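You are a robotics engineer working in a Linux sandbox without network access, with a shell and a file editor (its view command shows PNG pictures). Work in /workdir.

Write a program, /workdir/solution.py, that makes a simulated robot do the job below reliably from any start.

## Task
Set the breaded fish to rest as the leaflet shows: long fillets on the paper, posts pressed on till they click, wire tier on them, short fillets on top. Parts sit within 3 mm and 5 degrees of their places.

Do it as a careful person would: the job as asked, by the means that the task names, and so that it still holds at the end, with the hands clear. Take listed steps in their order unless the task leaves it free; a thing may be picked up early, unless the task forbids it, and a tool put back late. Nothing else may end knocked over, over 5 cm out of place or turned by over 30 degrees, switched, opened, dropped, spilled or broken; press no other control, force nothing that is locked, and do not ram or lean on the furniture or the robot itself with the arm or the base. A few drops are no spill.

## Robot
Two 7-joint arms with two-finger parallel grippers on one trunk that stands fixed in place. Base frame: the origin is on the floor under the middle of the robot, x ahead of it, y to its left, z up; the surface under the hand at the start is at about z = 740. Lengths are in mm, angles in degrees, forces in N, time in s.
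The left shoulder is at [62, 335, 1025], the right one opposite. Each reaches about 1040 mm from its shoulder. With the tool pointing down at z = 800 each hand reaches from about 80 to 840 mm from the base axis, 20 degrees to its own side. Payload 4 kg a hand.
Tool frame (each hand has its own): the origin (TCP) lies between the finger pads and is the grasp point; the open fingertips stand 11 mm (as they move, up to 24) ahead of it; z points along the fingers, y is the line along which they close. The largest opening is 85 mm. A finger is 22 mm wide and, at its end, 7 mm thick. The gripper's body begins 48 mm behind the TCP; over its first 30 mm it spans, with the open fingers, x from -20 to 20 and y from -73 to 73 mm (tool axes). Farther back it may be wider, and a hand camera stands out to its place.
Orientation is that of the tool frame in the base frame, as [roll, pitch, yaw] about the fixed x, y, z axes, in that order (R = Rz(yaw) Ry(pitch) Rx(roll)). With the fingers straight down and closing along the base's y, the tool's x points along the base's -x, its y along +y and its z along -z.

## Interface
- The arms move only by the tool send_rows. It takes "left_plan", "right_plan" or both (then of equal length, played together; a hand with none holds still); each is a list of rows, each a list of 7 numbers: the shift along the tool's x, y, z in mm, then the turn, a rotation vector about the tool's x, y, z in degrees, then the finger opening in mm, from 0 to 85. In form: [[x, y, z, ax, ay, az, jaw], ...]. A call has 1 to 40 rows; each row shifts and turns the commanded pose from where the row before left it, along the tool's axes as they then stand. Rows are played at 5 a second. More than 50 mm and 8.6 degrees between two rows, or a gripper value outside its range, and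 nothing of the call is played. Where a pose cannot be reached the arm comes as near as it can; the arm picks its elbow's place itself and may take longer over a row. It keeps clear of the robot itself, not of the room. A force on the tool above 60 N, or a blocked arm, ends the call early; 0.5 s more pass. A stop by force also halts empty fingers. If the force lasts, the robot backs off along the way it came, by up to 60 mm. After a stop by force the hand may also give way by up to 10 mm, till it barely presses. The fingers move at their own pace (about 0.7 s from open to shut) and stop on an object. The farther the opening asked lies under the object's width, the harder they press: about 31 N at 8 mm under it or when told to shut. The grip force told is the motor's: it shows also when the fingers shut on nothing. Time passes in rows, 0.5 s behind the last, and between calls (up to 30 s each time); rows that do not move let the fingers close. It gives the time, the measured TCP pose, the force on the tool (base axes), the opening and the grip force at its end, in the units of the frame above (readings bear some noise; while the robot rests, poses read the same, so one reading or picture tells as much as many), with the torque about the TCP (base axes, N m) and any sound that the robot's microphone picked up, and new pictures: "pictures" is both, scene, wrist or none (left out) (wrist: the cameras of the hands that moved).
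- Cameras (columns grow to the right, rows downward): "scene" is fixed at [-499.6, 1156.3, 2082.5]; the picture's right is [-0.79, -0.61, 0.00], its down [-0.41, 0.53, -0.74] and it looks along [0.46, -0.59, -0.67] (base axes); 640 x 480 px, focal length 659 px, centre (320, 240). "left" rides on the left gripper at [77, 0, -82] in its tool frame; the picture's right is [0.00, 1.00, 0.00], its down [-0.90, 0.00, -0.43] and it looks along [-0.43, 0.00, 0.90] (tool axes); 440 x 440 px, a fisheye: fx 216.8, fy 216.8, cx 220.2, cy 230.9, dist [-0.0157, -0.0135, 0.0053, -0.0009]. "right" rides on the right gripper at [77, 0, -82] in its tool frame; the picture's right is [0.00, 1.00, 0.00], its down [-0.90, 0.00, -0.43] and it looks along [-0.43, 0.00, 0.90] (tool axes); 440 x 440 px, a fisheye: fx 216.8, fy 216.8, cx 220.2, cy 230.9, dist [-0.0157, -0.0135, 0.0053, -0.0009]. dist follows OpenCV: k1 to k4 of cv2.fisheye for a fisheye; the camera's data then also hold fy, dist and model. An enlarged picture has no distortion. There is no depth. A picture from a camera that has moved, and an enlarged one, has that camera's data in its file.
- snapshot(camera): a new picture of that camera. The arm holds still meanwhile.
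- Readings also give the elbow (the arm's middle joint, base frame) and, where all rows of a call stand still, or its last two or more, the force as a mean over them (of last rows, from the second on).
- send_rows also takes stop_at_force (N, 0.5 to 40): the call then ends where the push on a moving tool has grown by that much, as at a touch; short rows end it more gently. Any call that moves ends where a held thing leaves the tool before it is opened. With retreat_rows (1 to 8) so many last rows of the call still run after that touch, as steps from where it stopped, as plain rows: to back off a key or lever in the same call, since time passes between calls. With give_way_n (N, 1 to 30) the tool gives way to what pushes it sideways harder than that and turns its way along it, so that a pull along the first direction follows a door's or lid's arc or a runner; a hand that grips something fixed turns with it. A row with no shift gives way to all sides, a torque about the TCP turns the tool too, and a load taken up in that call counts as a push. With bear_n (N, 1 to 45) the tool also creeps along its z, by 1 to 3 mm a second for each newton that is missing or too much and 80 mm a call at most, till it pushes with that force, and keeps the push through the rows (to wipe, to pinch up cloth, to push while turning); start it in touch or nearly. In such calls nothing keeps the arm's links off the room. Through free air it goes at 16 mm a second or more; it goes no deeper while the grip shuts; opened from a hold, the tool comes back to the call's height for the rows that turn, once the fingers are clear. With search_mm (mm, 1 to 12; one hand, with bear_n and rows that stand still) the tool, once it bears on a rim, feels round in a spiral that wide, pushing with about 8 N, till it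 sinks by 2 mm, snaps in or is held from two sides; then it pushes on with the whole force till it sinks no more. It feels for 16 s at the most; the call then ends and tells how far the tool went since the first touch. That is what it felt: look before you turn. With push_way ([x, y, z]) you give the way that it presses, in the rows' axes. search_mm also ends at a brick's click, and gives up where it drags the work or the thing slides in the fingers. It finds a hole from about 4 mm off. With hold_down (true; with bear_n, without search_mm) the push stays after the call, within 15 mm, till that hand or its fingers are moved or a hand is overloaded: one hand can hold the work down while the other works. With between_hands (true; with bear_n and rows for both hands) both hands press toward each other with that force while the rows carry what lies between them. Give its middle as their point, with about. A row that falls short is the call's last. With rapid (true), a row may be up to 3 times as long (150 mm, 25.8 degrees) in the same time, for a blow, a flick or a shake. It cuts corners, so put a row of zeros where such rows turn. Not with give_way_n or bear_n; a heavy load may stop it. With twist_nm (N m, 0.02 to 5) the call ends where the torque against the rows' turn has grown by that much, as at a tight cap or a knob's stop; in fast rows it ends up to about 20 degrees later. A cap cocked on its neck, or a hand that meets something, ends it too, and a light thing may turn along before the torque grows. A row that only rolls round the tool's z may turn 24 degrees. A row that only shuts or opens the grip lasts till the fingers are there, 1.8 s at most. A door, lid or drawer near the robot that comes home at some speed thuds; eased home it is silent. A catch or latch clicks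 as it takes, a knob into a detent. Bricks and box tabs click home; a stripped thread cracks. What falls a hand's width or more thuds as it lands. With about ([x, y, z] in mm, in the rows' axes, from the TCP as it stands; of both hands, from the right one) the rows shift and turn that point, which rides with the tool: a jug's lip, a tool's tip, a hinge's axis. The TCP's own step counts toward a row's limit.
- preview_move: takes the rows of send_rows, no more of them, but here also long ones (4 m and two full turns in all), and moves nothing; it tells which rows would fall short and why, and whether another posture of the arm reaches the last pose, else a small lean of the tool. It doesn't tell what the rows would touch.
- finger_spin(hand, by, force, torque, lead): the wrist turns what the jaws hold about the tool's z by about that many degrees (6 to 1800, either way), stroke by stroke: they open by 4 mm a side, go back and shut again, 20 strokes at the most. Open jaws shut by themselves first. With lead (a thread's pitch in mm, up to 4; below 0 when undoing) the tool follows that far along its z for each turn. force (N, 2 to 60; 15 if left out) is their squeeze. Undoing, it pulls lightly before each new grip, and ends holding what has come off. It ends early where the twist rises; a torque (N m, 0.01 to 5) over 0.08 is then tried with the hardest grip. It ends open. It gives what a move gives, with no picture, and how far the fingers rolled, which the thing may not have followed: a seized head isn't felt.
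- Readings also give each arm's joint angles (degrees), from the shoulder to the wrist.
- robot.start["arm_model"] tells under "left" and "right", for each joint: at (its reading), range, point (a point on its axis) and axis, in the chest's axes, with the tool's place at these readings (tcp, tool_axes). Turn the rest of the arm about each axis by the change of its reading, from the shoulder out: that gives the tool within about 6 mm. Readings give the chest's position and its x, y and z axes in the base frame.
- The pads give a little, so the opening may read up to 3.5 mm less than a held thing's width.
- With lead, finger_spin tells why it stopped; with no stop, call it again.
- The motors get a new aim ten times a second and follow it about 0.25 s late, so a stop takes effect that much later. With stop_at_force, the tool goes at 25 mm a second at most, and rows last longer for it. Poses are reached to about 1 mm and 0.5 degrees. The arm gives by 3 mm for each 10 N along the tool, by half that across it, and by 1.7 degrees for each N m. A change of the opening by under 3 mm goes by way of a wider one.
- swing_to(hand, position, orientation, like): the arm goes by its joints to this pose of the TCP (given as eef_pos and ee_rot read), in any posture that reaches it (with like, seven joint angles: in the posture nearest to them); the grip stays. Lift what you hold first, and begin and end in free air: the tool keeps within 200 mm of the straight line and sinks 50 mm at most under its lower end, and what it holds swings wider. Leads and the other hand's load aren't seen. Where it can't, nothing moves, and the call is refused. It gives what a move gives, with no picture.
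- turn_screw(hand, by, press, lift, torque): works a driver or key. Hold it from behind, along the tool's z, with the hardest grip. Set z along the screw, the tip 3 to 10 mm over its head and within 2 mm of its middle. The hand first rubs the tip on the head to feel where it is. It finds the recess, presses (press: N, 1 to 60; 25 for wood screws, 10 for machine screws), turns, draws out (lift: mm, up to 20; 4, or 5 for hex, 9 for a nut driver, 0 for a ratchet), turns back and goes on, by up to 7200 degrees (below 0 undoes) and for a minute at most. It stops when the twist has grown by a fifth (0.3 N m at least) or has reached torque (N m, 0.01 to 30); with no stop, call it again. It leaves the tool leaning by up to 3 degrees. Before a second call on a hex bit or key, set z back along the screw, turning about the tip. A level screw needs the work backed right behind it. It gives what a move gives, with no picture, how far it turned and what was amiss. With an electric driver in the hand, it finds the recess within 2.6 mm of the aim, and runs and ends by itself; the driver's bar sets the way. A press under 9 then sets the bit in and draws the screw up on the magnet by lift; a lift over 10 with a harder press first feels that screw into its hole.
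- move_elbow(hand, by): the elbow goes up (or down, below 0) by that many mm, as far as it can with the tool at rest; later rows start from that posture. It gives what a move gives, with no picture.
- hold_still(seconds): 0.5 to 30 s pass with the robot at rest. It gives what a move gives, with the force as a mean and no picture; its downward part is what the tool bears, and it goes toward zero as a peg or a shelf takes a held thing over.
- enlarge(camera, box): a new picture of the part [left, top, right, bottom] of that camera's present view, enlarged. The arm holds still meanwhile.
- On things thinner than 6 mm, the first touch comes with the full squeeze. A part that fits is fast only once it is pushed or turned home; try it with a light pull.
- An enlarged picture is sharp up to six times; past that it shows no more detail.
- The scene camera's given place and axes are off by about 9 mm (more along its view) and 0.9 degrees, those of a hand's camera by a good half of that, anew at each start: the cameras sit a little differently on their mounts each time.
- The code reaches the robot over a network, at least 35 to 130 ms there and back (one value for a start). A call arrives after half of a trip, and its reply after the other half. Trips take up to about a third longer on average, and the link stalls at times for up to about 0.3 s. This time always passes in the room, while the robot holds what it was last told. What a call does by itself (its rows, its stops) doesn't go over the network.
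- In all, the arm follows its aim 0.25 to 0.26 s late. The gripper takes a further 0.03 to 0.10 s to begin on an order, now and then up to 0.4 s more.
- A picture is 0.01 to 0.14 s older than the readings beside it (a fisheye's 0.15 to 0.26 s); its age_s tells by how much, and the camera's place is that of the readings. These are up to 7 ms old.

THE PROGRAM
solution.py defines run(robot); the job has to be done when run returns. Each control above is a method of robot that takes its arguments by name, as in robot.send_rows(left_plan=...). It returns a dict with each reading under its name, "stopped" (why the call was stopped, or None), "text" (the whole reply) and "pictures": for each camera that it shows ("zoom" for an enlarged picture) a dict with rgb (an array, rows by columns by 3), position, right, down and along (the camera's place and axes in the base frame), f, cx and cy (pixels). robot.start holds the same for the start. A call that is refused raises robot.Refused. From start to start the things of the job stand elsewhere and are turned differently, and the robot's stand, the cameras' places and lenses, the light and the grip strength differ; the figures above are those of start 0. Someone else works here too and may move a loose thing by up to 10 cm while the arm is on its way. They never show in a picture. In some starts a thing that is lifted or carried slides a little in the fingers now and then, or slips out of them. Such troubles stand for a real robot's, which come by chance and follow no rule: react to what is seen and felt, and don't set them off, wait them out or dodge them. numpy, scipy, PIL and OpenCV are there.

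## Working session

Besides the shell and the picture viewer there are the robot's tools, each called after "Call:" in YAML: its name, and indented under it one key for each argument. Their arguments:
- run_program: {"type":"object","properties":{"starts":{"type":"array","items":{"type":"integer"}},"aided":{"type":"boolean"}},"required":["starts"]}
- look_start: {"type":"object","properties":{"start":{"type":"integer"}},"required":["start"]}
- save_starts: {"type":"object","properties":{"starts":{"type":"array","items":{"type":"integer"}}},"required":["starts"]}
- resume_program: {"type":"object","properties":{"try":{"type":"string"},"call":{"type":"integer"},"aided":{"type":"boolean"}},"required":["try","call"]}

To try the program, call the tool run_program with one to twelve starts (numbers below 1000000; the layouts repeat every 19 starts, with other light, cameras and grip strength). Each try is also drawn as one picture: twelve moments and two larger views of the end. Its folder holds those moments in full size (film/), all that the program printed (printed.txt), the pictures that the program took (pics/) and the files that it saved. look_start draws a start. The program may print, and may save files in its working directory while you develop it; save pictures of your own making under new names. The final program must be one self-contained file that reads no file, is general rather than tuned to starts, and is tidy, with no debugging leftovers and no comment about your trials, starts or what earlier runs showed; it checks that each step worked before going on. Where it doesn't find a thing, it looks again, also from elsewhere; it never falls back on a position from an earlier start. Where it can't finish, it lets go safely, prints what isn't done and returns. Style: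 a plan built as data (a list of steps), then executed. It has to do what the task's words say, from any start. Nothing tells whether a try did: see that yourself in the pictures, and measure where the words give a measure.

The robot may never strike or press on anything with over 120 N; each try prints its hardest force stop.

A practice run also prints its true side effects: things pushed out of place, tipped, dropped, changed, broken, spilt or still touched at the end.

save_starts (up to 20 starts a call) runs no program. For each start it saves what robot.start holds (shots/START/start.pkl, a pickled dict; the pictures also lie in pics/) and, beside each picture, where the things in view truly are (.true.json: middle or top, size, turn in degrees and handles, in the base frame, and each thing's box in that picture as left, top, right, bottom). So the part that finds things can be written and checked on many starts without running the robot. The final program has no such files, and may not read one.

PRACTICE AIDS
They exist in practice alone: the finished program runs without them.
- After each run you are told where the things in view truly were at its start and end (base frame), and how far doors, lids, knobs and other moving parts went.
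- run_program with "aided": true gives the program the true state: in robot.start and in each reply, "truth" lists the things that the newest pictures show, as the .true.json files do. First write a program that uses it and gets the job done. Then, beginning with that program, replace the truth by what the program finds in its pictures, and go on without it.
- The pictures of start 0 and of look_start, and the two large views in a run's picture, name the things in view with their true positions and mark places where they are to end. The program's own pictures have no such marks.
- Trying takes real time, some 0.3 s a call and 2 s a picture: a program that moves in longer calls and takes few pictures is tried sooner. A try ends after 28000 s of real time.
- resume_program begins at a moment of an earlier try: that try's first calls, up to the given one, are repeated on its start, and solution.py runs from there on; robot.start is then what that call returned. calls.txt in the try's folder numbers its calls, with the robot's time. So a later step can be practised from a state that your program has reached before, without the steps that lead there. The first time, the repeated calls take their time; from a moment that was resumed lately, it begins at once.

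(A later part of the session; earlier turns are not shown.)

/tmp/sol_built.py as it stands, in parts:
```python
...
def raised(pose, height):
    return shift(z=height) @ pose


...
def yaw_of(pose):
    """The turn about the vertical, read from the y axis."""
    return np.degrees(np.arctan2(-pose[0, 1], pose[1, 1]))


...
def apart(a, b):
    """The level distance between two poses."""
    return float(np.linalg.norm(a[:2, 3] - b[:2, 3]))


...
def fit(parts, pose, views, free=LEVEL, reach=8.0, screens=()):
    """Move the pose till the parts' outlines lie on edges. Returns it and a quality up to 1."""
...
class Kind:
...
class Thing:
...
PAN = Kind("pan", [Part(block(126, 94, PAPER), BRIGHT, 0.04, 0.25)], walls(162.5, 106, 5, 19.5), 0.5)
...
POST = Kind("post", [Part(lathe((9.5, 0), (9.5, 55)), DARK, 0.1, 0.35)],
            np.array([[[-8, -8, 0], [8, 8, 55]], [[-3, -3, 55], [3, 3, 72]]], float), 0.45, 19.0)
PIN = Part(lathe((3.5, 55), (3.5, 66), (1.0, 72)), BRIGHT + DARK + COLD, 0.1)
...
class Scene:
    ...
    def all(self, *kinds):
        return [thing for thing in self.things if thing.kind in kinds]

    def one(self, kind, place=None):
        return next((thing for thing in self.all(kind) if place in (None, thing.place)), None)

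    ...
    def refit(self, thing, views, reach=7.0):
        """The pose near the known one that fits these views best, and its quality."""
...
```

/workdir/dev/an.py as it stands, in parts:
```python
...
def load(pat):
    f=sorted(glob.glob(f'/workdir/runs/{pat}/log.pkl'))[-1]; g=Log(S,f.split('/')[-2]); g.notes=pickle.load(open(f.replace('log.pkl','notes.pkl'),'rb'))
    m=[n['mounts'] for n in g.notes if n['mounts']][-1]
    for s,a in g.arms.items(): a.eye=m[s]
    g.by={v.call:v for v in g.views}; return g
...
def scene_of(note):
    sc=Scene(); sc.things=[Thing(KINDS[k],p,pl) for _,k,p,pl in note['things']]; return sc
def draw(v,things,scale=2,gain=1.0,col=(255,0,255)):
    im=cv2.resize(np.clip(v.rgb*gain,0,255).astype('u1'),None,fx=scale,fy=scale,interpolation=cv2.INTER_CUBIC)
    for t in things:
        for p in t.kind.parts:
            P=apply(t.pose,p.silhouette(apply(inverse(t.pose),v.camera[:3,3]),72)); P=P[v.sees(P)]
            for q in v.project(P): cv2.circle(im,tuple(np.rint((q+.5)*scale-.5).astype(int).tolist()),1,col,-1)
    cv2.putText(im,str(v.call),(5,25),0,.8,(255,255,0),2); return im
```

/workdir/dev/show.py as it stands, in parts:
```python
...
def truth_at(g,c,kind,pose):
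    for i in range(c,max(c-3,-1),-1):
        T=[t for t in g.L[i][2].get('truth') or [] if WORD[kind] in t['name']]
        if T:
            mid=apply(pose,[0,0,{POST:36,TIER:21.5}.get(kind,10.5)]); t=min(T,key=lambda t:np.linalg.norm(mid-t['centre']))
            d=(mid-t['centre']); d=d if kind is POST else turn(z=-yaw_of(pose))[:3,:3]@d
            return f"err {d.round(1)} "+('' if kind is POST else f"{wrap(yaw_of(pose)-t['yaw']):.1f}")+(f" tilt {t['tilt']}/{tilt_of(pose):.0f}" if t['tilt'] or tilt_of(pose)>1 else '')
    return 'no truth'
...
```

View /workdir/start0/pics/000_scene.png

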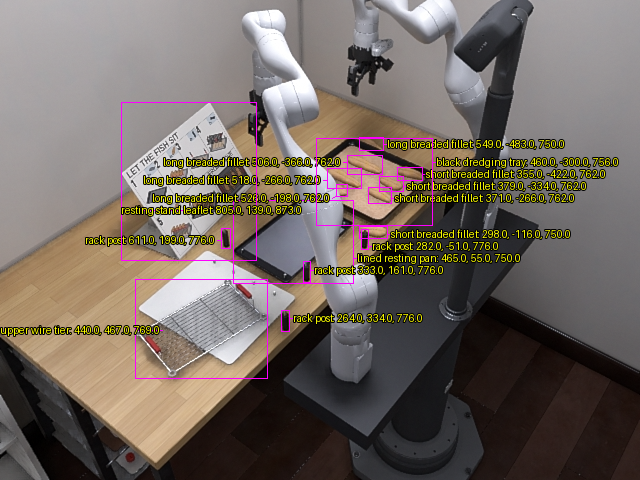

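```bash
cd /workdir/dev && export OMP_NUM_THREADS=1 OPENBLAS_NUM_THREADS=1; ls /workdir/runs /workdir/runs/011_start51 /workdir/my | head -120; cat off.py truth.py t_j.py t_plan.py; timeout 300 python3 show.py '011*' notes 0 400 | cut -c1-200
```

```text
/workdir/my:
a.png
b.png
c.png
scenes0.png
scenes1.png

/workdir/runs:
002_start5
003_start5
004_start5
005_start5
006_start17
007_start4
007_start8
008_start19
008_start20
008_start21
008_start22
008_start25
008_start26
008_start29
008_start31
008_start32
008_start33
008_start35
008_start36
009_start19
010_start51
011_start51

/workdir/runs/011_start51:
calls.txt
film
film.png
log.pkl
notes.pkl
pics
printed.txt
solution.py
"""offline harness"""
import pickle,glob,sys,types,numpy as np,cv2
sys.path.insert(0,'/workdir/dev')
from mont import mont
def build(*mods):
    m=types.ModuleType('sol'); sys.modules['sol']=m
    src=''.join(open(f'/workdir/dev/{x}.py').read() for x in mods)
    open('/tmp/sol_built.py','w').write(src)
    exec(compile(src,'/tmp/sol_built.py','exec'),m.__dict__); return m
def unpack(p): return {**p,'rgb':cv2.imdecode(np.frombuffer(p['rgb'],np.uint8),1)}
class Log:
    def __init__(s,S,run):
        s.name=run.split('/')[-1]; s.L=pickle.load(open(f'/workdir/runs/{s.name}/log.pkl','rb'))
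        st=dict(s.L[0][2]); st['pictures']={c:unpack(p) for c,p in st['pictures'].items()}
        s.robot=types.SimpleNamespace(start=st); rd=dict(st)
        s.arms={k:S.Arm(s.robot,k,rd) for k in ('left','right')}
        s.views=[]; s.truth={}
        s.n=int(s.name.split('start')[1])
        for i,(n,k,r,tag) in enumerate(s.L[1:]):
            rd.update({a:b for a,b in r.items() if a!='pictures'})
            for c,p in r['pictures'].items():
                side=k.get('camera',c)
                if side=='scene' or c=='zoom': continue
                v=S.View(unpack(p),s.arms[side]); v.tag=tag; v.truth=r.get('truth'); v.call=i+1; v.zoom=c=='zoom'; s.views.append(v)
        from truth import things
        s.things=things(s.n%19)
    def tagged(s,tag,side=None): return [v for v in s.views if v.tag==tag and side in (None,v.arm.side)]
    def true(s,name): return [t for t in s.things if name in t['name']]
def logs(S,pat='00[78]*'):
    for f in sorted(glob.glob(f'/workdir/runs/{pat}/log.pkl')):
        if '008_start20' in f or '008_start29' in f: continue
        yield Log(S,f.split('/')[-2])
def calibrated(g):
    C=pickle.load(open('/workdir/dev/mounts.pkl','rb'))
    for s,a in g.arms.items(): a.eye=a.eye@C[g.name,s]
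    return g
import json,glob
def things(s):
    T={}
    for f in glob.glob(f'/workdir/shots/{s}/pics/*.true.json'):
        for t in json.load(open(f))['things']: T[(t['name'],tuple(t['centre']))]=t
    return list(T.values())
from an import *
g=load(sys.argv[1]); side=sys.argv[2]; a=g.arms[side]; last=None
for i,(n,k,r,tag) in enumerate(g.L):
    if side+'_eef_pos' in r:
        p=np.array(r[side+'_eef_pos'])
        if last is None or np.linalg.norm(p-last)>100:
            last=p; a.readings.update(r); P=a.pose; span=P[:3,3]-a.hand*P[:3,2]-a.shoulder; e=np.array(r[side+'_elbow'])-a.shoulder; u=unit(span); ac=unit(np.cross(UP,u)); 
            print(i,p.round(),f'yaw {yaw_of(P):.0f} j',np.round(r[side+'_joint angles']),f'bear {np.degrees(np.arctan2(span[1],span[0])):.0f} swivel {np.degrees(np.arctan2(e@ac,e@np.cross(u,ac))):.0f} roll {a.posture(P)[1]:.0f}')
import sys,time; sys.path.insert(0,'/workdir/dev')
from off import *
from truth import things
S=build('a_core','b_arm','c_view','d_fit','e_shapes','f_scene','g_plan'); globals().update({k:v for k,v in S.__dict__.items() if not k.startswith('_')})
LEAF={0:(710,122,-80),2:(752,2,-99),3:(755,-14,-99),6:(760,134,-81),7:(811,25,-93),12:(691,223,-93),13:(759,105,-93),16:(698,107,-86),5:(712,-29,-77),17:(795,30,-95)}
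def world(s):
    st=pickle.load(open(f'/workdir/shots/{s}/start.pkl','rb')); rb=types.SimpleNamespace(start=st); rd=dict(st)
    arms=[Arm(rb,k,rd) for k in ('right','left')]; sc=Scene()
    for t in things(s):
        k=next((k for n,k in (('long',LONG),('short',SHORT),('pan',PAN),('tray',TRAY),('post',POST),('tier',TIER)) if n in t['name']),None)
        if k is None: continue
        P=flat(*t['centre'][:2],t['foot_top_z'][0],t['yaw'])
        if k is POST: P=shift(*P[:3,3]) if t['tilt']<5 else shift(*t['centre'])@turn(z=-90)@turn(y=68)@shift(z=-36)
        sc.things.append(Thing(k,P))
    p=sc.one(PAN).pose; L=LEAF.get(s,(apply(p,block(162,106,0))[:,0].max()+85,p[1,3]-50,-90)); sc.things.append(Thing(LEAFLET,flat(L[0],L[1],740,L[2])))
    return sc,arms
def lean(m): return round(tilt_of(m.grip@turn(y=180)))
if __name__=='__main__':
  for s in range(19):
    sc,arms=world(s); pan=sc.one(PAN).pose; out=[]; t0=time.time()
    for kind in (LONG,POST,TIER,SHORT):
        for n in range(len(sc.all(kind))):
            w=''
            for _ in range(4):
                c=[t for t in sc.all(kind) if t.place==n] or [t for t in sc.all(kind) if t.place is None]
                ms=[(m,t) for t in c for m in [Planner(sc,arms,t).best(n)] if m]
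                if not ms and kind in (LONG,SHORT): ms=[(m,t) for t in c for m in [Planner(sc,arms,t).drag()] if m]
                if not ms: w+='NONE'; c[0].place=n; break
                m,th=min(ms,key=lambda o:o[0].cost); th.place=n
                if m.jaw==0: w+=f'D{((pan@m.spot)[:2,3]-th.pose[:2,3]).round().astype(int).tolist()}'; th.pose=pan@m.spot; continue
                w+=m.arm.side[0]+(str(lean(m)) if lean(m) else '')+('' if m.jaw in(58,48,40) else f'j{m.jaw:.0f}')+(f'a{m.grip[1,3]:.0f}' if kind in (LONG,SHORT) and abs(m.grip[1,3])>8 else '')
                if kind is TIER: w+=f' swing {m.arm.sweep(th.pose@m.grip,pan@m.spot@m.grip,m.arm.posture(th.pose@m.grip)[1]):.0f}'
                th.pose=pan@m.spot
                if m.final: break
            out.append(w)
        out.append('|')
    print(s,*out,round(time.time()-t0))
2 t14 get_ready [] -> True
23  find_fixtures [] -> True
34  calibrate ['right', 5] -> True
34  calibrate_camera err [-0.4  0.1  0.5] -0.0 calls (23, 34)
45  calibrate ['left', 9] -> True
45  calibrate_camera err [-0.5  0.1  0.5] 0.3 calls (34, 45)
45  take_stock [('pa', 458, 140), ('tr', 510, -249), ('le', 762, 108), ('ti', 577, 554), ('lo', 577, -283), ('lo', 570, -352), ('lo', 577, -148), ('lo', 616, -37), ('sh', 423, -216), ('sh', 411, -359)
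45  find_parts [] -> True
45  choose long fillet at [ 577. -283.  752.] right jaw 58.0 lean 0 cost 0.0 
48  watch long fillet moved [0.3 0.1 0. ] -0.7 err [-0.3  0.6  0.5] 0.4
50  watch long fillet moved [ 0.1 -0.2  0. ] 0.3 err [-0.2  0.4  0.5] 0.8
57 t129 take [] -> True
59  see_load long fillet load [ 3.4  0.6 24.7] err [ 0.8  1.1 -0.4] -0.1
59  check_pan err [-0.5  0.1  0.5] 0.3 calls (59, 59)
61  see_load long fillet load [ 3.4  0.5 24.7] err [0.6 1.  0.1] 0.3
69 t148 let_go [0] -> 
71  watch long fillet moved [-0.1 -0.1  0. ] 0.1 err [ 0.2  0.5 -0.5] 0.4
71  lay_fillet ['long fillet', 0] -> False
71  choose long fillet at [549. 143. 746.] right jaw 58.0 lean 0 cost 0.0 
73  watch long fillet moved [ 0.1 -1.   0. ] -0.0 err [ 0.2 -0.6 -0.5] 0.4
75  watch long fillet moved [ 0.3 -0.2  0. ] 0.2 err [ 0.5 -0.8 -0.5] 0.6
82 t168 take [] -> True
84  see_load long fillet load [-3.6 -0.3 24.6] err [ 0.9 -0.9 -0.7] 0.2
84  check_pan err [-0.5  0.1  0.5] 0.3 calls (84, 84)
86  see_load long fillet load [-3.6 -0.4 24.6] err [ 0.2 -0.5 -0.8] 0.6
94 t183 let_go [0] -> 
96  watch long fillet moved [0.4 0.3 0. ] -0.1 err [ 0.8 -0.7 -0.5] 0.6
96  lay_fillet ['long fillet', 0] -> True
96  choose long fillet at [ 570. -352.  752.] right jaw 58.0 lean 0 cost 0.0 
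98  watch long fillet moved [0.8 1.6 0. ] -0.1 err [ 0.7 -0.6  0.5] 1.0
100  watch raised Lost('a long fillet is not where it was')
100  take [] -> raised Lost('a long fillet is not where it was')
100  lay_fillet ['long fillet', 1] -> raised Lost('a long fillet is not where it was')
102 t195 recover [] -> 
124  take_stock [('pa', 458, 140), ('tr', 510, -249), ('le', 762, 108), ('lo', 549, 140), ('ti', 578, 554), ('lo', 577, -148), ('sh', 423, -216), ('lo', 546, -260), ('lo', 617, -37), ('sh', 430, -148)
124  find_parts [] -> True
124  choose long fillet at [ 577. -148.  752.] right jaw 58.0 lean 0 cost 0.0 
128  watch long fillet moved [-0.5 -2.   0. ] 0.2 err [-0.2 -0.5  0.5] 1.1
130  watch long fillet moved [ 0.1 -0.2  0. ] -0.4 err [-0.1 -0.7  0.5] 0.8
136 t259 take [] -> True
138  see_load long fillet load [ 2.7  0.3 25.2] err [-0.3  0.8  0.5] -0.0 tilt 1/0
138  check_pan err [-0.5  0.1  0.5] 0.3 calls (138, 138)
140  see_load long fillet load [ 2.7  0.5 25.2] err [ 0.8  0.7 -0.3] 0.7
148 t277 let_go [1] -> 
150  watch long fillet moved [0.1 0.3 0. ] 0.1 err [ 0.1  0.3 -0.5] 0.2
150  lay_fillet ['long fillet', 1] -> True
150  choose long fillet at [ 546. -260.  752.] right jaw 58.0 lean 0 cost 0.0 
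152  watch long fillet moved [0.9 0.5 0. ] -0.2 err [ 0.8 -1.   0.5] 1.1
154  watch long fillet moved [ 0.1 -0.   0. ] -0.3 err [ 0.9 -1.   0.5] 0.8
161 t296 take [] -> True
163  see_load long fillet load [-1.3  0.  24.7] err [ 0.1 -1.1 -0.2] 0.3
163  check_pan err [-0.5  0.1  0.5] 0.3 calls (163, 163)
165  see_load long fillet load [-1.7 -0.6 24.7] err [ 0.9 -0.7 -0.5] 0.6
173 t314 let_go [2] -> 
175  watch long fillet moved [0.1 0.  0. ] -0.2 err [ 0.6 -1.2 -0.5] 0.9
175  lay_fillet ['long fillet', 2] -> True
175  choose long fillet at [617. -37. 740.] right jaw 58.0 lean 0 cost 0.0 
177  watch long fillet moved [-0.3 -1.7  0. ] 0.6 err [0.2 0.  0.5] 0.6
179  watch long fillet moved [-0.1  0.3  0. ] 0.0 err [0.1 0.3 0.5] 0.6
186 t332 take [] -> True
188  see_load long fillet load [-0.5 -0.5 24.2] err [ 0.1 -0.7 -0.3] 0.3
188  check_pan err [-0.5  0.1  0.5] 0.3 calls (188, 188)
190  see_load long fillet load [-0.5 -0.5 24.2] err [ 0.8 -1.2  0.1] 0.8
198 t350 let_go [3] -> 
200  watch long fillet moved [0.3 0.1 0. ] -0.1 err [ 1.3 -0.4 -0.5] 0.3
200  lay_fillet ['long fillet', 3] -> True
200  make_room [] -> True
200  choose post at [664. 225. 740.] left jaw 48.0 lean 0 cost 1.8 
205  watch post moved [-0.3 -0.2  0. ] 0.0 err [ 0.3  0.2 -0.2] 
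207  watch post moved [-0.3 -0.   0. ] 0.0 err [-0.   0.1 -0.2] 
212 t373 take [] -> True
214  see_load post load [ 0.5  0.1 48. ] err [ 0.2 -0.4 -0. ] 
214  check_pan err [-0.5  0.1  0.5] 0.3 calls (214, 214)
216  see_load post load [ 0.5  0.1 48. ] err [-0.4  0.5 -0.1] 
225 t397 let_go [0] -> 
227  watch post moved [ 0.6 -1.   0. ] 0.0 err [ 0.3 -0.3  0. ] 
227  press_post [0] -> True
227  choose post at [656. 287. 743.] left jaw 48.0 lean 0 cost 0.9 
229  watch post moved [ 0.7 -1.1  0. ] 0.0 err [ 1.2 -0.8  3. ] 
231  watch post moved [-0.1 -0.2  0. ] 0.0 err [ 1.1 -0.9  3. ] 
235 t411 take [] -> True
237  see_load post load [ 3.2  1.4 49.1] err [ 2.6 -2.9  3.5] 
237  check_pan err [0.5 0.1 0.5] 0.3 calls (237, 237)
239  see_load post load [ 3.2  1.4 49.1] err [ 2.9 -3.7  3.6] 
245 t430 let_go [1] -> 
247  watch post moved [ 0.7 -0.6  0. ] 0.0 err [0.7 0.2 0. ] 
247  press_post [1] -> True
247  choose post at [377. 358. 749.] left jaw 48.0 lean 0 cost 3.1 
249  watch post moved [-0.3 -0.1  0. ] 0.0 err [0.5 0.3 0.9] 
251  watch post moved [0.3 0.  0. ] 0.0 err [0.8 0.3 0.9] 
258 t447 take [] -> True
260  see_load post load [-0.2  1.1 46.7] err [-0.5 -1.1  1.2] 
260  check_pan err [0.5 0.1 0.5] 0.3 calls (260, 260)
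262  see_load post load [-0.2  1.1 46.7] err [-0.9 -0.5  0.6] 
270 t471 let_go [2] -> 
272  watch post moved [ 0.8 -1.   0. ] 0.0 err [-0.2 -1.2  0. ] 
272  press_post [2] -> True
272  choose post at [535. 288. 739.] left jaw 48.0 lean 0 cost 2.3 
274  watch post moved [-0.3 -0.6  0. ] 0.0 err [-0.1 -0.5 -0.6] 
276  watch post moved [-0.3  0.2  0. ] 0.0 err [-0.5 -0.4 -0.6] 
283 t490 take [] -> True
285  see_load post load [-0.4 -0.2 48.8] err [-0.3  0.5 -0.1] 
285  check_pan err [ 0.5 -0.9  0.5] 0.3 calls (285, 285)
287  see_load post load [-0.4 -0.2 48.8] err [-0.8  0.7 -0.8] 
292 t512 let_go [3] -> 
294  watch post moved [-51.1  53.6  10.6] 75.0 err [-19.3  95.9 -12. ]  tilt 0/68
294  press_post [3] -> False
294  choose ['post', 3] -> raised Lost('the hands cannot get at a post')
294  press_post [3] -> raised Lost('the hands cannot get at a post')
294  recover [] -> 
317  take_stock [('pa', 458, 140), ('tr', 510, -249), ('le', 763, 108), ('lo', 549, 140), ('lo', 488, 141), ('lo', 428, 140), ('lo', 368, 139), ('po', 599, 57), ('po', 599, 223), ('po', 319, 55), ('po
317  find_parts [] -> True
317  choose ['post', 3] -> raised Lost('the hands cannot get at a post')
317  press_post [3] -> raised Lost('the hands cannot get at a post')
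317  recover [] -> 
339  take_stock [('pa', 458, 140), ('tr', 510, -249), ('le', 762, 108), ('lo', 549, 140), ('lo', 488, 141), ('lo', 428, 140), ('lo', 368, 139), ('po', 599, 57), ('po', 599, 223), ('po', 319, 55), ('po
339  find_parts [] -> True
339  choose ['post', 3] -> raised Lost('the hands cannot get at a post')
339  press_post [3] -> raised Lost('the hands cannot get at a post')
339  recover [] -> 
360 t634 find_parts [] -> raised Trouble('the left arm fell short of its goal')
360 t634 recover [] -> 
384 t670 find_parts [] -> raised Trouble('the left arm fell short of its goal')
384 t670 recover [] -> 
```

```bash
cd /workdir/dev && export OMP_NUM_THREADS=1 OPENBLAS_NUM_THREADS=1; timeout 300 python3 show.py '011*' calls 51 72 | cut -c1-420; echo; timeout 300 python3 show.py '011*' calls 216 226 | cut -c1-520;  timeout 300 python3 show.py '011*' calls 262 270 | cut -c1-520
```

```text
51 send r 2 {} [573.5, -283.2, 826.3] [179.9, -0.1, -1.5] F [0.1, 0.4, -0.2] w 58.4
52 send r 2 {} [574.5, -283.2, 827.6] [-179.7, 0.1, -1.0] F [-0.1, 0.3, -0.5] w 58.4
53 send r 2 {} [574.3, -282.9, 827.5] [179.9, -0.1, -1.5] F [-0.1, 0.9, -0.3] w 58.4
54 send r 2 {} [574.5, -282.9, 826.6] [179.9, -0.1, -1.0] F [0.3, 0.7, -0.1] w 58.4
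55 send r 13 {'stop_at_force': 5.0} [573.5, -283.4, 776.4] [179.9, 0.0, -1.0] F [0.2, -0.5, 0.0] w 57.9
56 send r 1 {} [573.5, -283.3, 776.7] [179.8, -0.1, -1.0] F [0.1, -0.3, 0.7] w 38.5
57 send r 7 {} [574.4, -283.5, 802.0] [179.9, -0.1, -1.0] F [0.2, 0.2, -0.8] w 38.5
58 send r 25 {} [546.8, 145.4, 867.8] [179.9, -0.3, -89.4] F [0.5, 0.1, -0.2] w 38.5
59 snapshot right
60 send r 7 {} [545.9, 144.5, 784.3] [179.8, -0.3, -88.9] F [-0.1, -0.4, -0.5] w 38.5
61 snapshot right
62 send r 3 {} [545.9, 144.4, 784.3] [179.8, -0.3, -88.9] F [-0.6, 0.2, -0.9] w 38.5
63 send r 2 {} [548.7, 144.3, 784.4] [179.7, 0.2, -88.9] F [-0.7, 1.3, -0.9] w 38.5
64 send r 2 {} [549.4, 143.4, 784.8] [179.9, -0.3, -88.9] F [-1.0, 1.4, 0.0] w 38.5
65 send r 2 {} [549.5, 143.4, 784.9] [179.9, -0.3, -88.9] F [0.3, -0.1, 0.0] w 38.5
66 send r 2 {} [549.6, 144.5, 784.4] [179.7, 0.1, -88.9] F [0.5, -0.4, -0.3] w 38.5
67 send r 6 {'stop_at_force': 3.0} [549.3, 145.8, 771.2] [179.7, 0.2, -88.9] F [0.2, 0.4, 0.3] w 38.5 stopped in row 6 (right hand): the force on the tool changed by as much as was asked; the commanded pose now lies on the row's line, as far along as the tool got
68 send r 1 {} [549.8, 145.0, 771.6] [179.7, 0.2, -88.9] F [0.3, -0.3, 0.7] w 46.5
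69 send r 8 {} [548.5, 144.6, 820.9] [179.7, 0.2, -88.9] F [0.5, -1.0, -0.4] w 46.5
70 send r 3 {} [548.3, 144.5, 847.0] [179.7, 0.2, -88.9] F [0.4, -0.6, -0.3] w 85.3
71 snapshot right
72 send r 31 {} [548.4, 142.6, 889.4] [-179.8, 0.2, 90.8] F [0.2, 0.6, 0.1] w 58.7

216 snapshot left
217 send l 3 {} [595.6, 57.0, 818.0] [180.0, 0.2, -59.5] F [-0.2, -0.8, -0.1] w 18.6
218 send l 2 {} [597.5, 58.7, 817.9] [180.0, 0.2, -60.0] F [-0.6, 0.7, 0.7] w 18.6
219 send l 2 {} [598.6, 59.3, 819.4] [180.0, -0.3, -60.0] F [-0.4, 0.0, -0.5] w 18.6
220 send l 2 {} [599.3, 58.6, 819.5] [180.0, 0.2, -60.0] F [0.0, -0.4, 0.3] w 18.6
221 send l 2 {} [599.2, 57.8, 819.2] [180.0, 0.2, -60.0] F [0.0, -0.2, -0.1] w 18.6
222 send l 8 {'stop_at_force': 4.0} [599.1, 57.8, 795.4] [179.9, -0.2, -59.5] F [-0.3, 0.3, -0.1] w 18.6 stopped in row 8 (left hand): the force on the tool changed by as much as was asked; the commanded pose now lies on the row's line, as far along as the tool got
223 send l 5 {'bear_n': 18.0, 'search_mm': 4.0} [599.0, 57.9, 794.2] [-180.0, 0.3, -59.6] F [0.2, 0.1, -0.6] w 18.6 the left tool went since the first touch: [0.0, 0.1, -1.0] heard: snap stopped in row 5 (left hand): it sank and bears again, or is held from two sides; the commanded pose is now the measured one
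224 send l 1 {} [599.0, 57.9, 794.2] [-180.0, 0.3, -59.6] F [0.6, 0.3, -0.4] w 39.7
225 send l 8 {} [601.1, 59.0, 843.1] [-180.0, 0.3, -59.6] F [1.2, -0.6, -1.0] w 39.7
226 send l 3 {} [600.4, 58.5, 867.8] [-180.0, 0.3, -59.6] F [0.8, 0.5, 0.0] w 39.7
262 snapshot left
263 send l 3 {} [319.0, 55.5, 816.4] [-179.3, 0.2, -59.7] F [-0.4, -0.1, 0.4] w 18.6
264 send l 2 {} [320.1, 55.8, 817.5] [-179.8, 0.2, -59.7] F [0.5, 0.0, 0.1] w 18.6
265 send l 2 {} [320.6, 57.2, 818.4] [-179.8, 0.2, -59.7] F [0.6, 0.2, 0.8] w 18.6
266 send l 2 {} [320.0, 56.1, 817.2] [-179.9, 0.2, -59.7] F [0.0, 0.0, -1.0] w 18.6
267 send l 8 {'stop_at_force': 4.0} [319.8, 55.8, 795.5] [179.9, 0.0, -59.8] F [-0.2, -1.1, 0.3] w 18.6 stopped in row 8 (left hand): the force on the tool changed by as much as was asked; the commanded pose now lies on the row's line, as far along as the tool got
268 send l 5 {'bear_n': 18.0, 'search_mm': 4.0} [319.2, 54.9, 794.1] [-179.4, 0.3, -59.6] F [0.5, -0.3, 2.3] w 18.6 the left tool went since the first touch: [-0.6, -0.7, -1.0] heard: snap stopped in row 5 (left hand): it sank and bears again, or is held from two sides; the commanded pose is now the measured one
269 send l 1 {} [319.1, 54.9, 794.0] [-179.4, 0.3, -59.7] F [0.7, 0.4, -0.5] w 39.7
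270 send l 8 {} [320.3, 53.9, 843.8] [-179.4, 0.3, -59.7] F [0.7, -0.3, 0.0] w 39.7
```

```bash
cd /workdir/dev && export OMP_NUM_THREADS=1 OPENBLAS_NUM_THREADS=1; timeout 300 python3 t_j.py '011*' left | head -60 | cut -c1-160; cat ../runs/011_start51/printed.txt | tail -20
```

```text
0 [ 509.  189. 1036.] yaw 0 j [-12.  31. -50.  78.  23.  82. 143.] bear -18 swivel 28 roll 162
2 [280. 466. 999.] yaw 180 j [-44.  -3. -11. 119.  -1.  64.  33.] bear 30 swivel -1 roll 30
12 [ 341.  563. 1000.] yaw -180 j [-49.  11. -11. 103.   2.  66.  38.] bear 39 swivel 2 roll 39
14 [ 580.  559. 1000.] yaw -180 j [-35.  29. -12.  80.  -0.  59.  25.] bear 27 swivel 8 roll 30
16 [ 580.  300. 1003.] yaw -180 j [ -6.  22. -15.  91.   9.  54. -11.] bear -5 swivel 6 roll -5
18 [ 582.   40. 1002.] yaw -180 j [ 26.  33. -12.  72.  17.  64. -42.] bear -34 swivel 8 roll -37
20 [ 340.   43. 1000.] yaw -180 j [ 32.  16. -18.  97.   6.  67. -51.] bear -46 swivel 6 roll -47
22 [340. 300. 999.] yaw -180 j [  4.   0.  -2. 116.   0.  64.  -6.] bear -7 swivel -0 roll -7
24 [280. 464. 999.] yaw -180 j [-13.  -4.  18. 120.   2.  64.  30.] bear 30 swivel 2 roll 30
36 [483. 186. 936.] yaw -116 j [ 23.  25.   6.  96.  -3.  60. -80.] bear -19 swivel -2 roll -83
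44 [342. 111. 939.] yaw 14 j [  3.  18. -57. 119.  38.  53.  84.] bear -50 swivel 18 roll 103
46 [ 280.  465. 1002.] yaw -180 j [-52.  -3. -20. 118.  -1.  65.  33.] bear 30 swivel -1 roll 30
113 [ 339.  560. 1000.] yaw -180 j [-53.  11. -16. 104.   3.  66.  36.] bear 39 swivel 4 roll 38
115 [ 579.  560. 1002.] yaw -180 j [-39.  29. -19.  80.   4.  59.  22.] bear 27 swivel 11 roll 30
117 [ 580.  301. 1000.] yaw -180 j [ -9.  22. -18.  91.  11.  54. -13.] bear -5 swivel 7 roll -6
119 [ 581.   41. 1001.] yaw -180 j [ 24.  33. -17.  72.  20.  65. -44.] bear -34 swivel 11 roll -37
121 [ 342.   39. 1001.] yaw -180 j [ 29.  18. -23.  96.   7.  68. -54.] bear -46 swivel 10 roll -47
123 [ 342.  300. 1000.] yaw -180 j [ -1.   0.  -7. 116.   0.  64.  -6.] bear -7 swivel 0 roll -8
125 [280. 466. 999.] yaw -180 j [-17.  -4.  14. 120.   1.  64.  30.] bear 30 swivel 2 roll 30
203 [668. 229. 909.] yaw 135 j [ 7. 48. -5. 57.  4. 74. 33.] bear -10 swivel 5 roll 35
210 [663. 226. 787.] yaw 135 j [ 7. 56. -5. 67.  5. 58. 32.] bear -10 swivel 5 roll 35
213 [595.  57. 890.] yaw 121 j [23. 48. -9. 64.  7. 70. 28.] bear -27 swivel 8 roll 32
228 [656. 287. 910.] yaw 150 j [ 3. 46. -2. 63.  2. 71. 25.] bear -5 swivel 3 roll 25
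233 [656. 286. 792.] yaw 150 j [ 3. 53. -2. 71.  2. 56. 24.] bear -5 swivel 3 roll 25
236 [599. 225. 894.] yaw 150 j [ 9. 40. -3. 78.  2. 63. 17.] bear -12 swivel 2 roll 18
248 [376. 357. 910.] yaw 165 j [ -5.  12.   1. 122.  -0.  46.  21.] bear 4 swivel 1 roll 19
256 [378. 359. 796.] yaw 165 j [ -5.  28.   1. 129.  -0.  23.  21.] bear 4 swivel 1 roll 19
259 [317.  55. 888.] yaw 120 j [ 34.  22. -18. 113.  10.  46.   2.] bear -48 swivel 9 roll 11
273 [537. 285. 910.] yaw -180 j [ 6. 30.  1. 92. -0. 57. -5.] bear -6 swivel 0 roll -6
281 [535. 287. 788.] yaw -180 j [ 6. 41.  1. 99. -1. 40. -4.] bear -6 swivel 0 roll -6
284 [318. 222. 891.] yaw 165 j [ 17.  11.  -6. 129.   2.  41. -10.] bear -24 swivel 2 roll -9
295 [ 280.  465. 1002.] yaw -180 j [ -7.  -5.  22. 120.   2.  65.  28.] bear 30 swivel 2 roll 29
305 [ 340.  559. 1004.] yaw 180 j [-15.  10.  29. 105.  -5.  66.  45.] bear 38 swivel -6 roll 38
308 [ 579.  561. 1000.] yaw -180 j [-13.  29.  24.  81. -22.  62.  42.] bear 27 swivel -12 roll 30
310 [580. 300. 998.] yaw -180 j [ 21.  22.  24.  92. -11.  53.   6.] bear -5 swivel -10 roll -5
312 [ 580.   37. 1000.] yaw -180 j [ 47.  33.  24.  73.  -7.  63. -26.] bear -34 swivel -13 roll -38
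314 [342.  39. 998.] yaw -180 j [ 61.  16.  19.  98.  -5.  67. -40.] bear -47 swivel -6 roll -47
316 [342. 299. 998.] yaw -180 j [ 38.  -1.  32. 117.   1.  64.  -6.] bear -7 swivel 1 roll -7
318 [ 282.  465. 1000.] yaw -180 j [ 28.  -8.  54. 120.   7.  65.  22.] bear 30 swivel 10 roll 30
328 [342. 559. 998.] yaw -180 j [ 10.  16.  63. 106. -16.  68.  58.] bear 38 swivel -19 roll 38
330 [582. 559. 999.] yaw -180 j [  2.  34.  51.  81. -39.  68.  54.] bear 27 swivel -30 roll 30
332 [578. 301. 998.] yaw -180 j [ 41.  27.  57.  94. -30.  58.  22.] bear -4 swivel -28 roll -5
334 [580.  39. 999.] yaw -180 j [ 63.  40.  56.  75. -30.  67.  -9.] bear -34 swivel -36 roll -37
336 [ 342.   41. 1000.] yaw -180 j [ 90.  23.  62.  99. -21.  72. -22.] bear -46 swivel -25 roll -46
338 [339. 300. 999.] yaw -180 j [ 86.  -8.  74. 118.   9.  65. -16.] bear -7 swivel 10 roll -7
340 [281. 466. 998.] yaw -180 j [ 65. -30.  68. 120.  29.  74.  -9.] bear 31 swivel 41 roll 31
352 [338. 562. 999.] yaw -180 j [ 80. -36.  89. 106.  37.  78.  -0.] bear 39 swivel 46 roll 39
354 [579. 562. 997.] yaw 180 j [112. -47. 104.  82.  47.  71.  -7.] bear 27 swivel 52 roll 31
356 [ 580.  301. 1000.] yaw 180 j [138. -37. 107.  93.  46.  65. -39.] bear -4 swivel 40 roll -5
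358 [ 582.   47. 1001.] yaw 180 j [175. -58.  90.  75.  74.  93. -72.] bear -33 swivel 72 roll -36
361 [ 282.  465. 1002.] yaw 180 j [ 90. -58.  53. 120.  44. 100. -45.] bear 30 swivel 87 roll 30
374 [ 343.  562. 1005.] yaw 180 j [ 88. -57.  68. 104.  53.  99. -22.] bear 39 swivel 79 roll 39
377 [579. 559. 997.] yaw -180 j [113. -62.  81.  82.  68.  88. -20.] bear 27 swivel 80 roll 30
379 [579. 301. 994.] yaw -180 j [136. -54.  85.  94.  65.  83. -53.] bear -4 swivel 68 roll -5
382 [ 577.   47. 1002.] yaw 180 j [175. -57.  91.  76.  72.  92. -72.] bear -33 swivel 70 roll -37
385 [283. 464. 994.] yaw -180 j [ 91. -60.  53. 121.  45. 101. -47.] bear 30 swivel 89 roll 30
398 [ 340.  560. 1003.] yaw -180 j [ 88. -58.  67. 105.  53. 100. -23.] bear 39 swivel 82 roll 39
400 [ 579.  560. 1004.] yaw 180 j [113. -62.  79.  82.  69.  89. -20.] bear 27 swivel 82 roll 30
403 [ 576.  300. 1000.] yaw 180 j [136. -54.  83.  94.  66.  84. -54.] bear -5 swivel 69 roll -5
405 [ 577.   46. 1002.] yaw 180 j [176. -57.  92.  76.  72.  92. -72.] bear -33 swivel 70 roll -37
lay long fillet 2 on the paper: a long fillet is not where it was
press post 4 on till it clicks: the hands cannot get at a post
press post 4 on till it clicks: the hands cannot get at a post
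press post 4 on till it clicks: the hands cannot get at a post
press post 4 on till it clicks: the left arm fell short of its goal
press post 4 on till it clicks: the left arm fell short of its goal
press post 4 on till it clicks: the left arm fell short of its goal
press post 4 on till it clicks: the left arm fell short of its goal
Not done: press post 4 on till it clicks; set the wire tier on the posts; lay short fillet 1 on the tier; lay short fillet 2 on the tier; lay short fillet 3 on the tier; lay short fillet 4 on the tier
calls 431 pics 128 t 743.8 cpu 61
```

```bash
cd /workdir/dev && export OMP_NUM_THREADS=1 OPENBLAS_NUM_THREADS=1; cat > t_p2.py <<'E'
from show import *
g=load('011*')
print(g.L[1][0],g.L[1][2].get('left_joint angles'),g.L[1][2]['text'][-300:])
ims=[]
for a,b,c,d in ((205,207,214,216),(229,231,237,239),(249,251,260,262),(274,276,285,287)):
    n=[n for n in g.notes if n['name']=='watch' and n['calls'][1]==b][0]; sc=scene_of(n); P=min(sc.all(POST),key=lambda t:apart(t.pose,n['args'][0][2]))
    for parts in ([POST.parts[0]],[POST.parts[0],PIN]):
      for dz in (-4,0,4):
        p,q=fit(parts,raised(P.pose,dz),[g.by[a],g.by[b]],(0,1,2),7,sc.screens); print(b,len(parts),dz,p[:3,3].round(1),round(q,2),truth_at(g,b,POST,p))
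    n=[n for n in g.notes if n['name']=='see_load' and n['calls'][1]==d][0]; L=n['held'][2]
    for parts in ([POST.parts[0]],[POST.parts[0],PIN]):
      for free in ((0,1),(0,1,2)):
        p,q=fit(parts,g.by[d].tool@L,[g.by[d]],free,7,[]); print('  hand',d,len(parts),free,round(q,2),truth_at(g,d,POST,p))
    K=Kind('x',[POST.parts[0],PIN],POST.boxes,0)
    ims+=[draw(g.by[b],[Thing(K,P.pose)],3)[400:1100,400:920],draw(g.by[d],[Thing(K,g.by[d].tool@L)],3)[400:1100,400:920]]
cv2.imwrite('../my/a.png',np.vstack([np.hstack(ims[0::2]),np.hstack(ims[1::2])])[...,::-1])
for n in g.notes:
    if n['name']=='check_pan':
        c=n['calls'][0]; sc=scene_of(n); p,q=sc.refit(sc.one(PAN),[g.by[c]],4.0); print(c,p[:2,3].round(2),round(yaw_of(p),2),round(q,2),truth_at(g,c,PAN,p))
E
timeout 500 python3 t_p2.py
```

```text
send_rows [-12.0, 30.8, -49.9, 78.1, 23.3, 81.6, 142.9] _width: 85.3
right_finger_force: 0.2
right_joint angles: [-33.1, -3.4, -1.1, 118.9, 0.1, 64.6, 32.1]
right_elbow: [34.0, -318.7, 1443.5]
right joints allow a turn about the tool's z of: [210.0, -140.0]
chest position: [0.0, 0.2, 1024.8]
chest axes: [[1.0, 0.0, 0.0], [0.0, 1.0, 0.0], [0.0, 0.0, 1.0]]
207 1 -4 [663.7 224.6 741.7] 0.75 err [ 0.7 -0.4  1.7] 
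207 1 0 [663.7 224.6 741.7] 0.75 err [ 0.7 -0.4  1.7] 
207 1 4 [663.7 224.5 741.7] 0.75 err [ 0.7 -0.5  1.7] 
207 2 -4 [663.2 225.  741.5] 0.68 err [0.2 0.  1.5] 
207 2 0 [663.3 225.  741.5] 0.68 err [ 0.3 -0.   1.5] 
207 2 4 [663.3 225.  741.5] 0.68 err [ 0.3 -0.   1.5] 
  hand 216 1 (0, 1) 0.0 err [-0.4  0.5 -0.1] 
  hand 216 1 (0, 1, 2) 0.0 err [-0.4  0.5 -0.1] 
  hand 216 2 (0, 1) 0.72 err [-1.1  1.5 -0.1] 
  hand 216 2 (0, 1, 2) 0.72 err [-0.5  0.3  1.7] 
231 1 -4 [655.9 286.3 742.3] 0.75 err [ 0.9 -0.7  2.3] 
231 1 0 [655.9 286.3 742.3] 0.75 err [ 0.9 -0.7  2.3] 
231 1 4 [655.9 286.3 742.3] 0.75 err [ 0.9 -0.7  2.3] 
231 2 -4 [655.6 286.5 742.3] 0.68 err [ 0.6 -0.5  2.3] 
231 2 0 [655.6 286.5 742.3] 0.68 err [ 0.6 -0.5  2.3] 
231 2 4 [655.6 286.5 742.2] 0.68 err [ 0.6 -0.5  2.2] 
  hand 239 1 (0, 1) 0.36 err [ 0.9 -1.7  3.6] 
  hand 239 1 (0, 1, 2) 0.4 err [-0.9 -0.3 -0.6] 
  hand 239 2 (0, 1) 0.61 err [ 1.5 -1.4  3.6] 
  hand 239 2 (0, 1, 2) 0.64 err [-0.6 -0.5  0.9] 
251 1 -4 [376.9 358.2 749.5] 0.77 err [0.9 0.2 1.5] 
251 1 0 [376.8 358.2 749.5] 0.77 err [0.8 0.2 1.5] 
251 1 4 [376.9 358.2 749.5] 0.77 err [0.9 0.2 1.5] 
251 2 -4 [376.5 358.3 749.4] 0.75 err [0.5 0.3 1.4] 
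251 2 0 [376.5 358.3 749.4] 0.75 err [0.5 0.3 1.4] 
251 2 4 [376.5 358.3 749.4] 0.75 err [0.5 0.3 1.4] 
  hand 262 1 (0, 1) 0.0 err [-0.9 -0.5  0.6] 
  hand 262 1 (0, 1, 2) 0.0 err [-0.9 -0.5  0.6] 
  hand 262 2 (0, 1) 0.54 err [-0.3 -0.2  0.6] 
  hand 262 2 (0, 1, 2) 0.51 err [-1.4  1.8 -1.7] 
276 1 -4 [535.5 287.5 741.3] 0.76 err [ 0.5 -0.5  1.3] 
276 1 0 [535.6 287.5 741.4] 0.76 err [ 0.6 -0.5  1.4] 
276 1 4 [535.6 287.5 741.5] 0.76 err [ 0.6 -0.5  1.5] 
276 2 -4 [535.1 287.6 741.4] 0.69 err [ 0.1 -0.4  1.4] 
276 2 0 [535.2 287.6 741.5] 0.69 err [ 0.2 -0.4  1.5] 
276 2 4 [535.2 287.6 741.5] 0.69 err [ 0.2 -0.4  1.5] 
  hand 287 1 (0, 1) 0.0 err [-0.8  0.7 -0.8] 
  hand 287 1 (0, 1, 2) 0.0 err [-0.8  0.7 -0.8] 
  hand 287 2 (0, 1) 0.7 err [-2.4  0.9 -0.8] 
  hand 287 2 (0, 1, 2) 0.68 err [-9.2  3.2 -7.1] 
59 [458.16 140.14] -180.0 0.82 err [-0.2 -0.1  0.5] 0.0
84 [458.37 140.3 ] 179.97 0.84 err [-0.4 -0.3  0.5] -0.0
138 [458.37 139.92] -179.95 0.82 err [-0.4  0.1  0.5] 0.0
163 [458.55 139.69] -179.98 0.84 err [-0.5  0.3  0.5] 0.0
188 [458.73 139.2 ] -179.89 0.84 err [-0.7  0.8  0.5] 0.1
214 [458.02 140.11] -179.59 0.78 err [-0.  -0.1  0.5] 0.4
237 [458.37 139.72] -179.66 0.79 err [0.6 0.3 0.5] 0.3
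260 [458.79 140.1 ] -179.56 0.82 err [ 0.2 -0.1  0.5] 0.4
285 [458.78 139.45] -179.61 0.83 err [ 0.2 -0.5  0.5] 0.4
```

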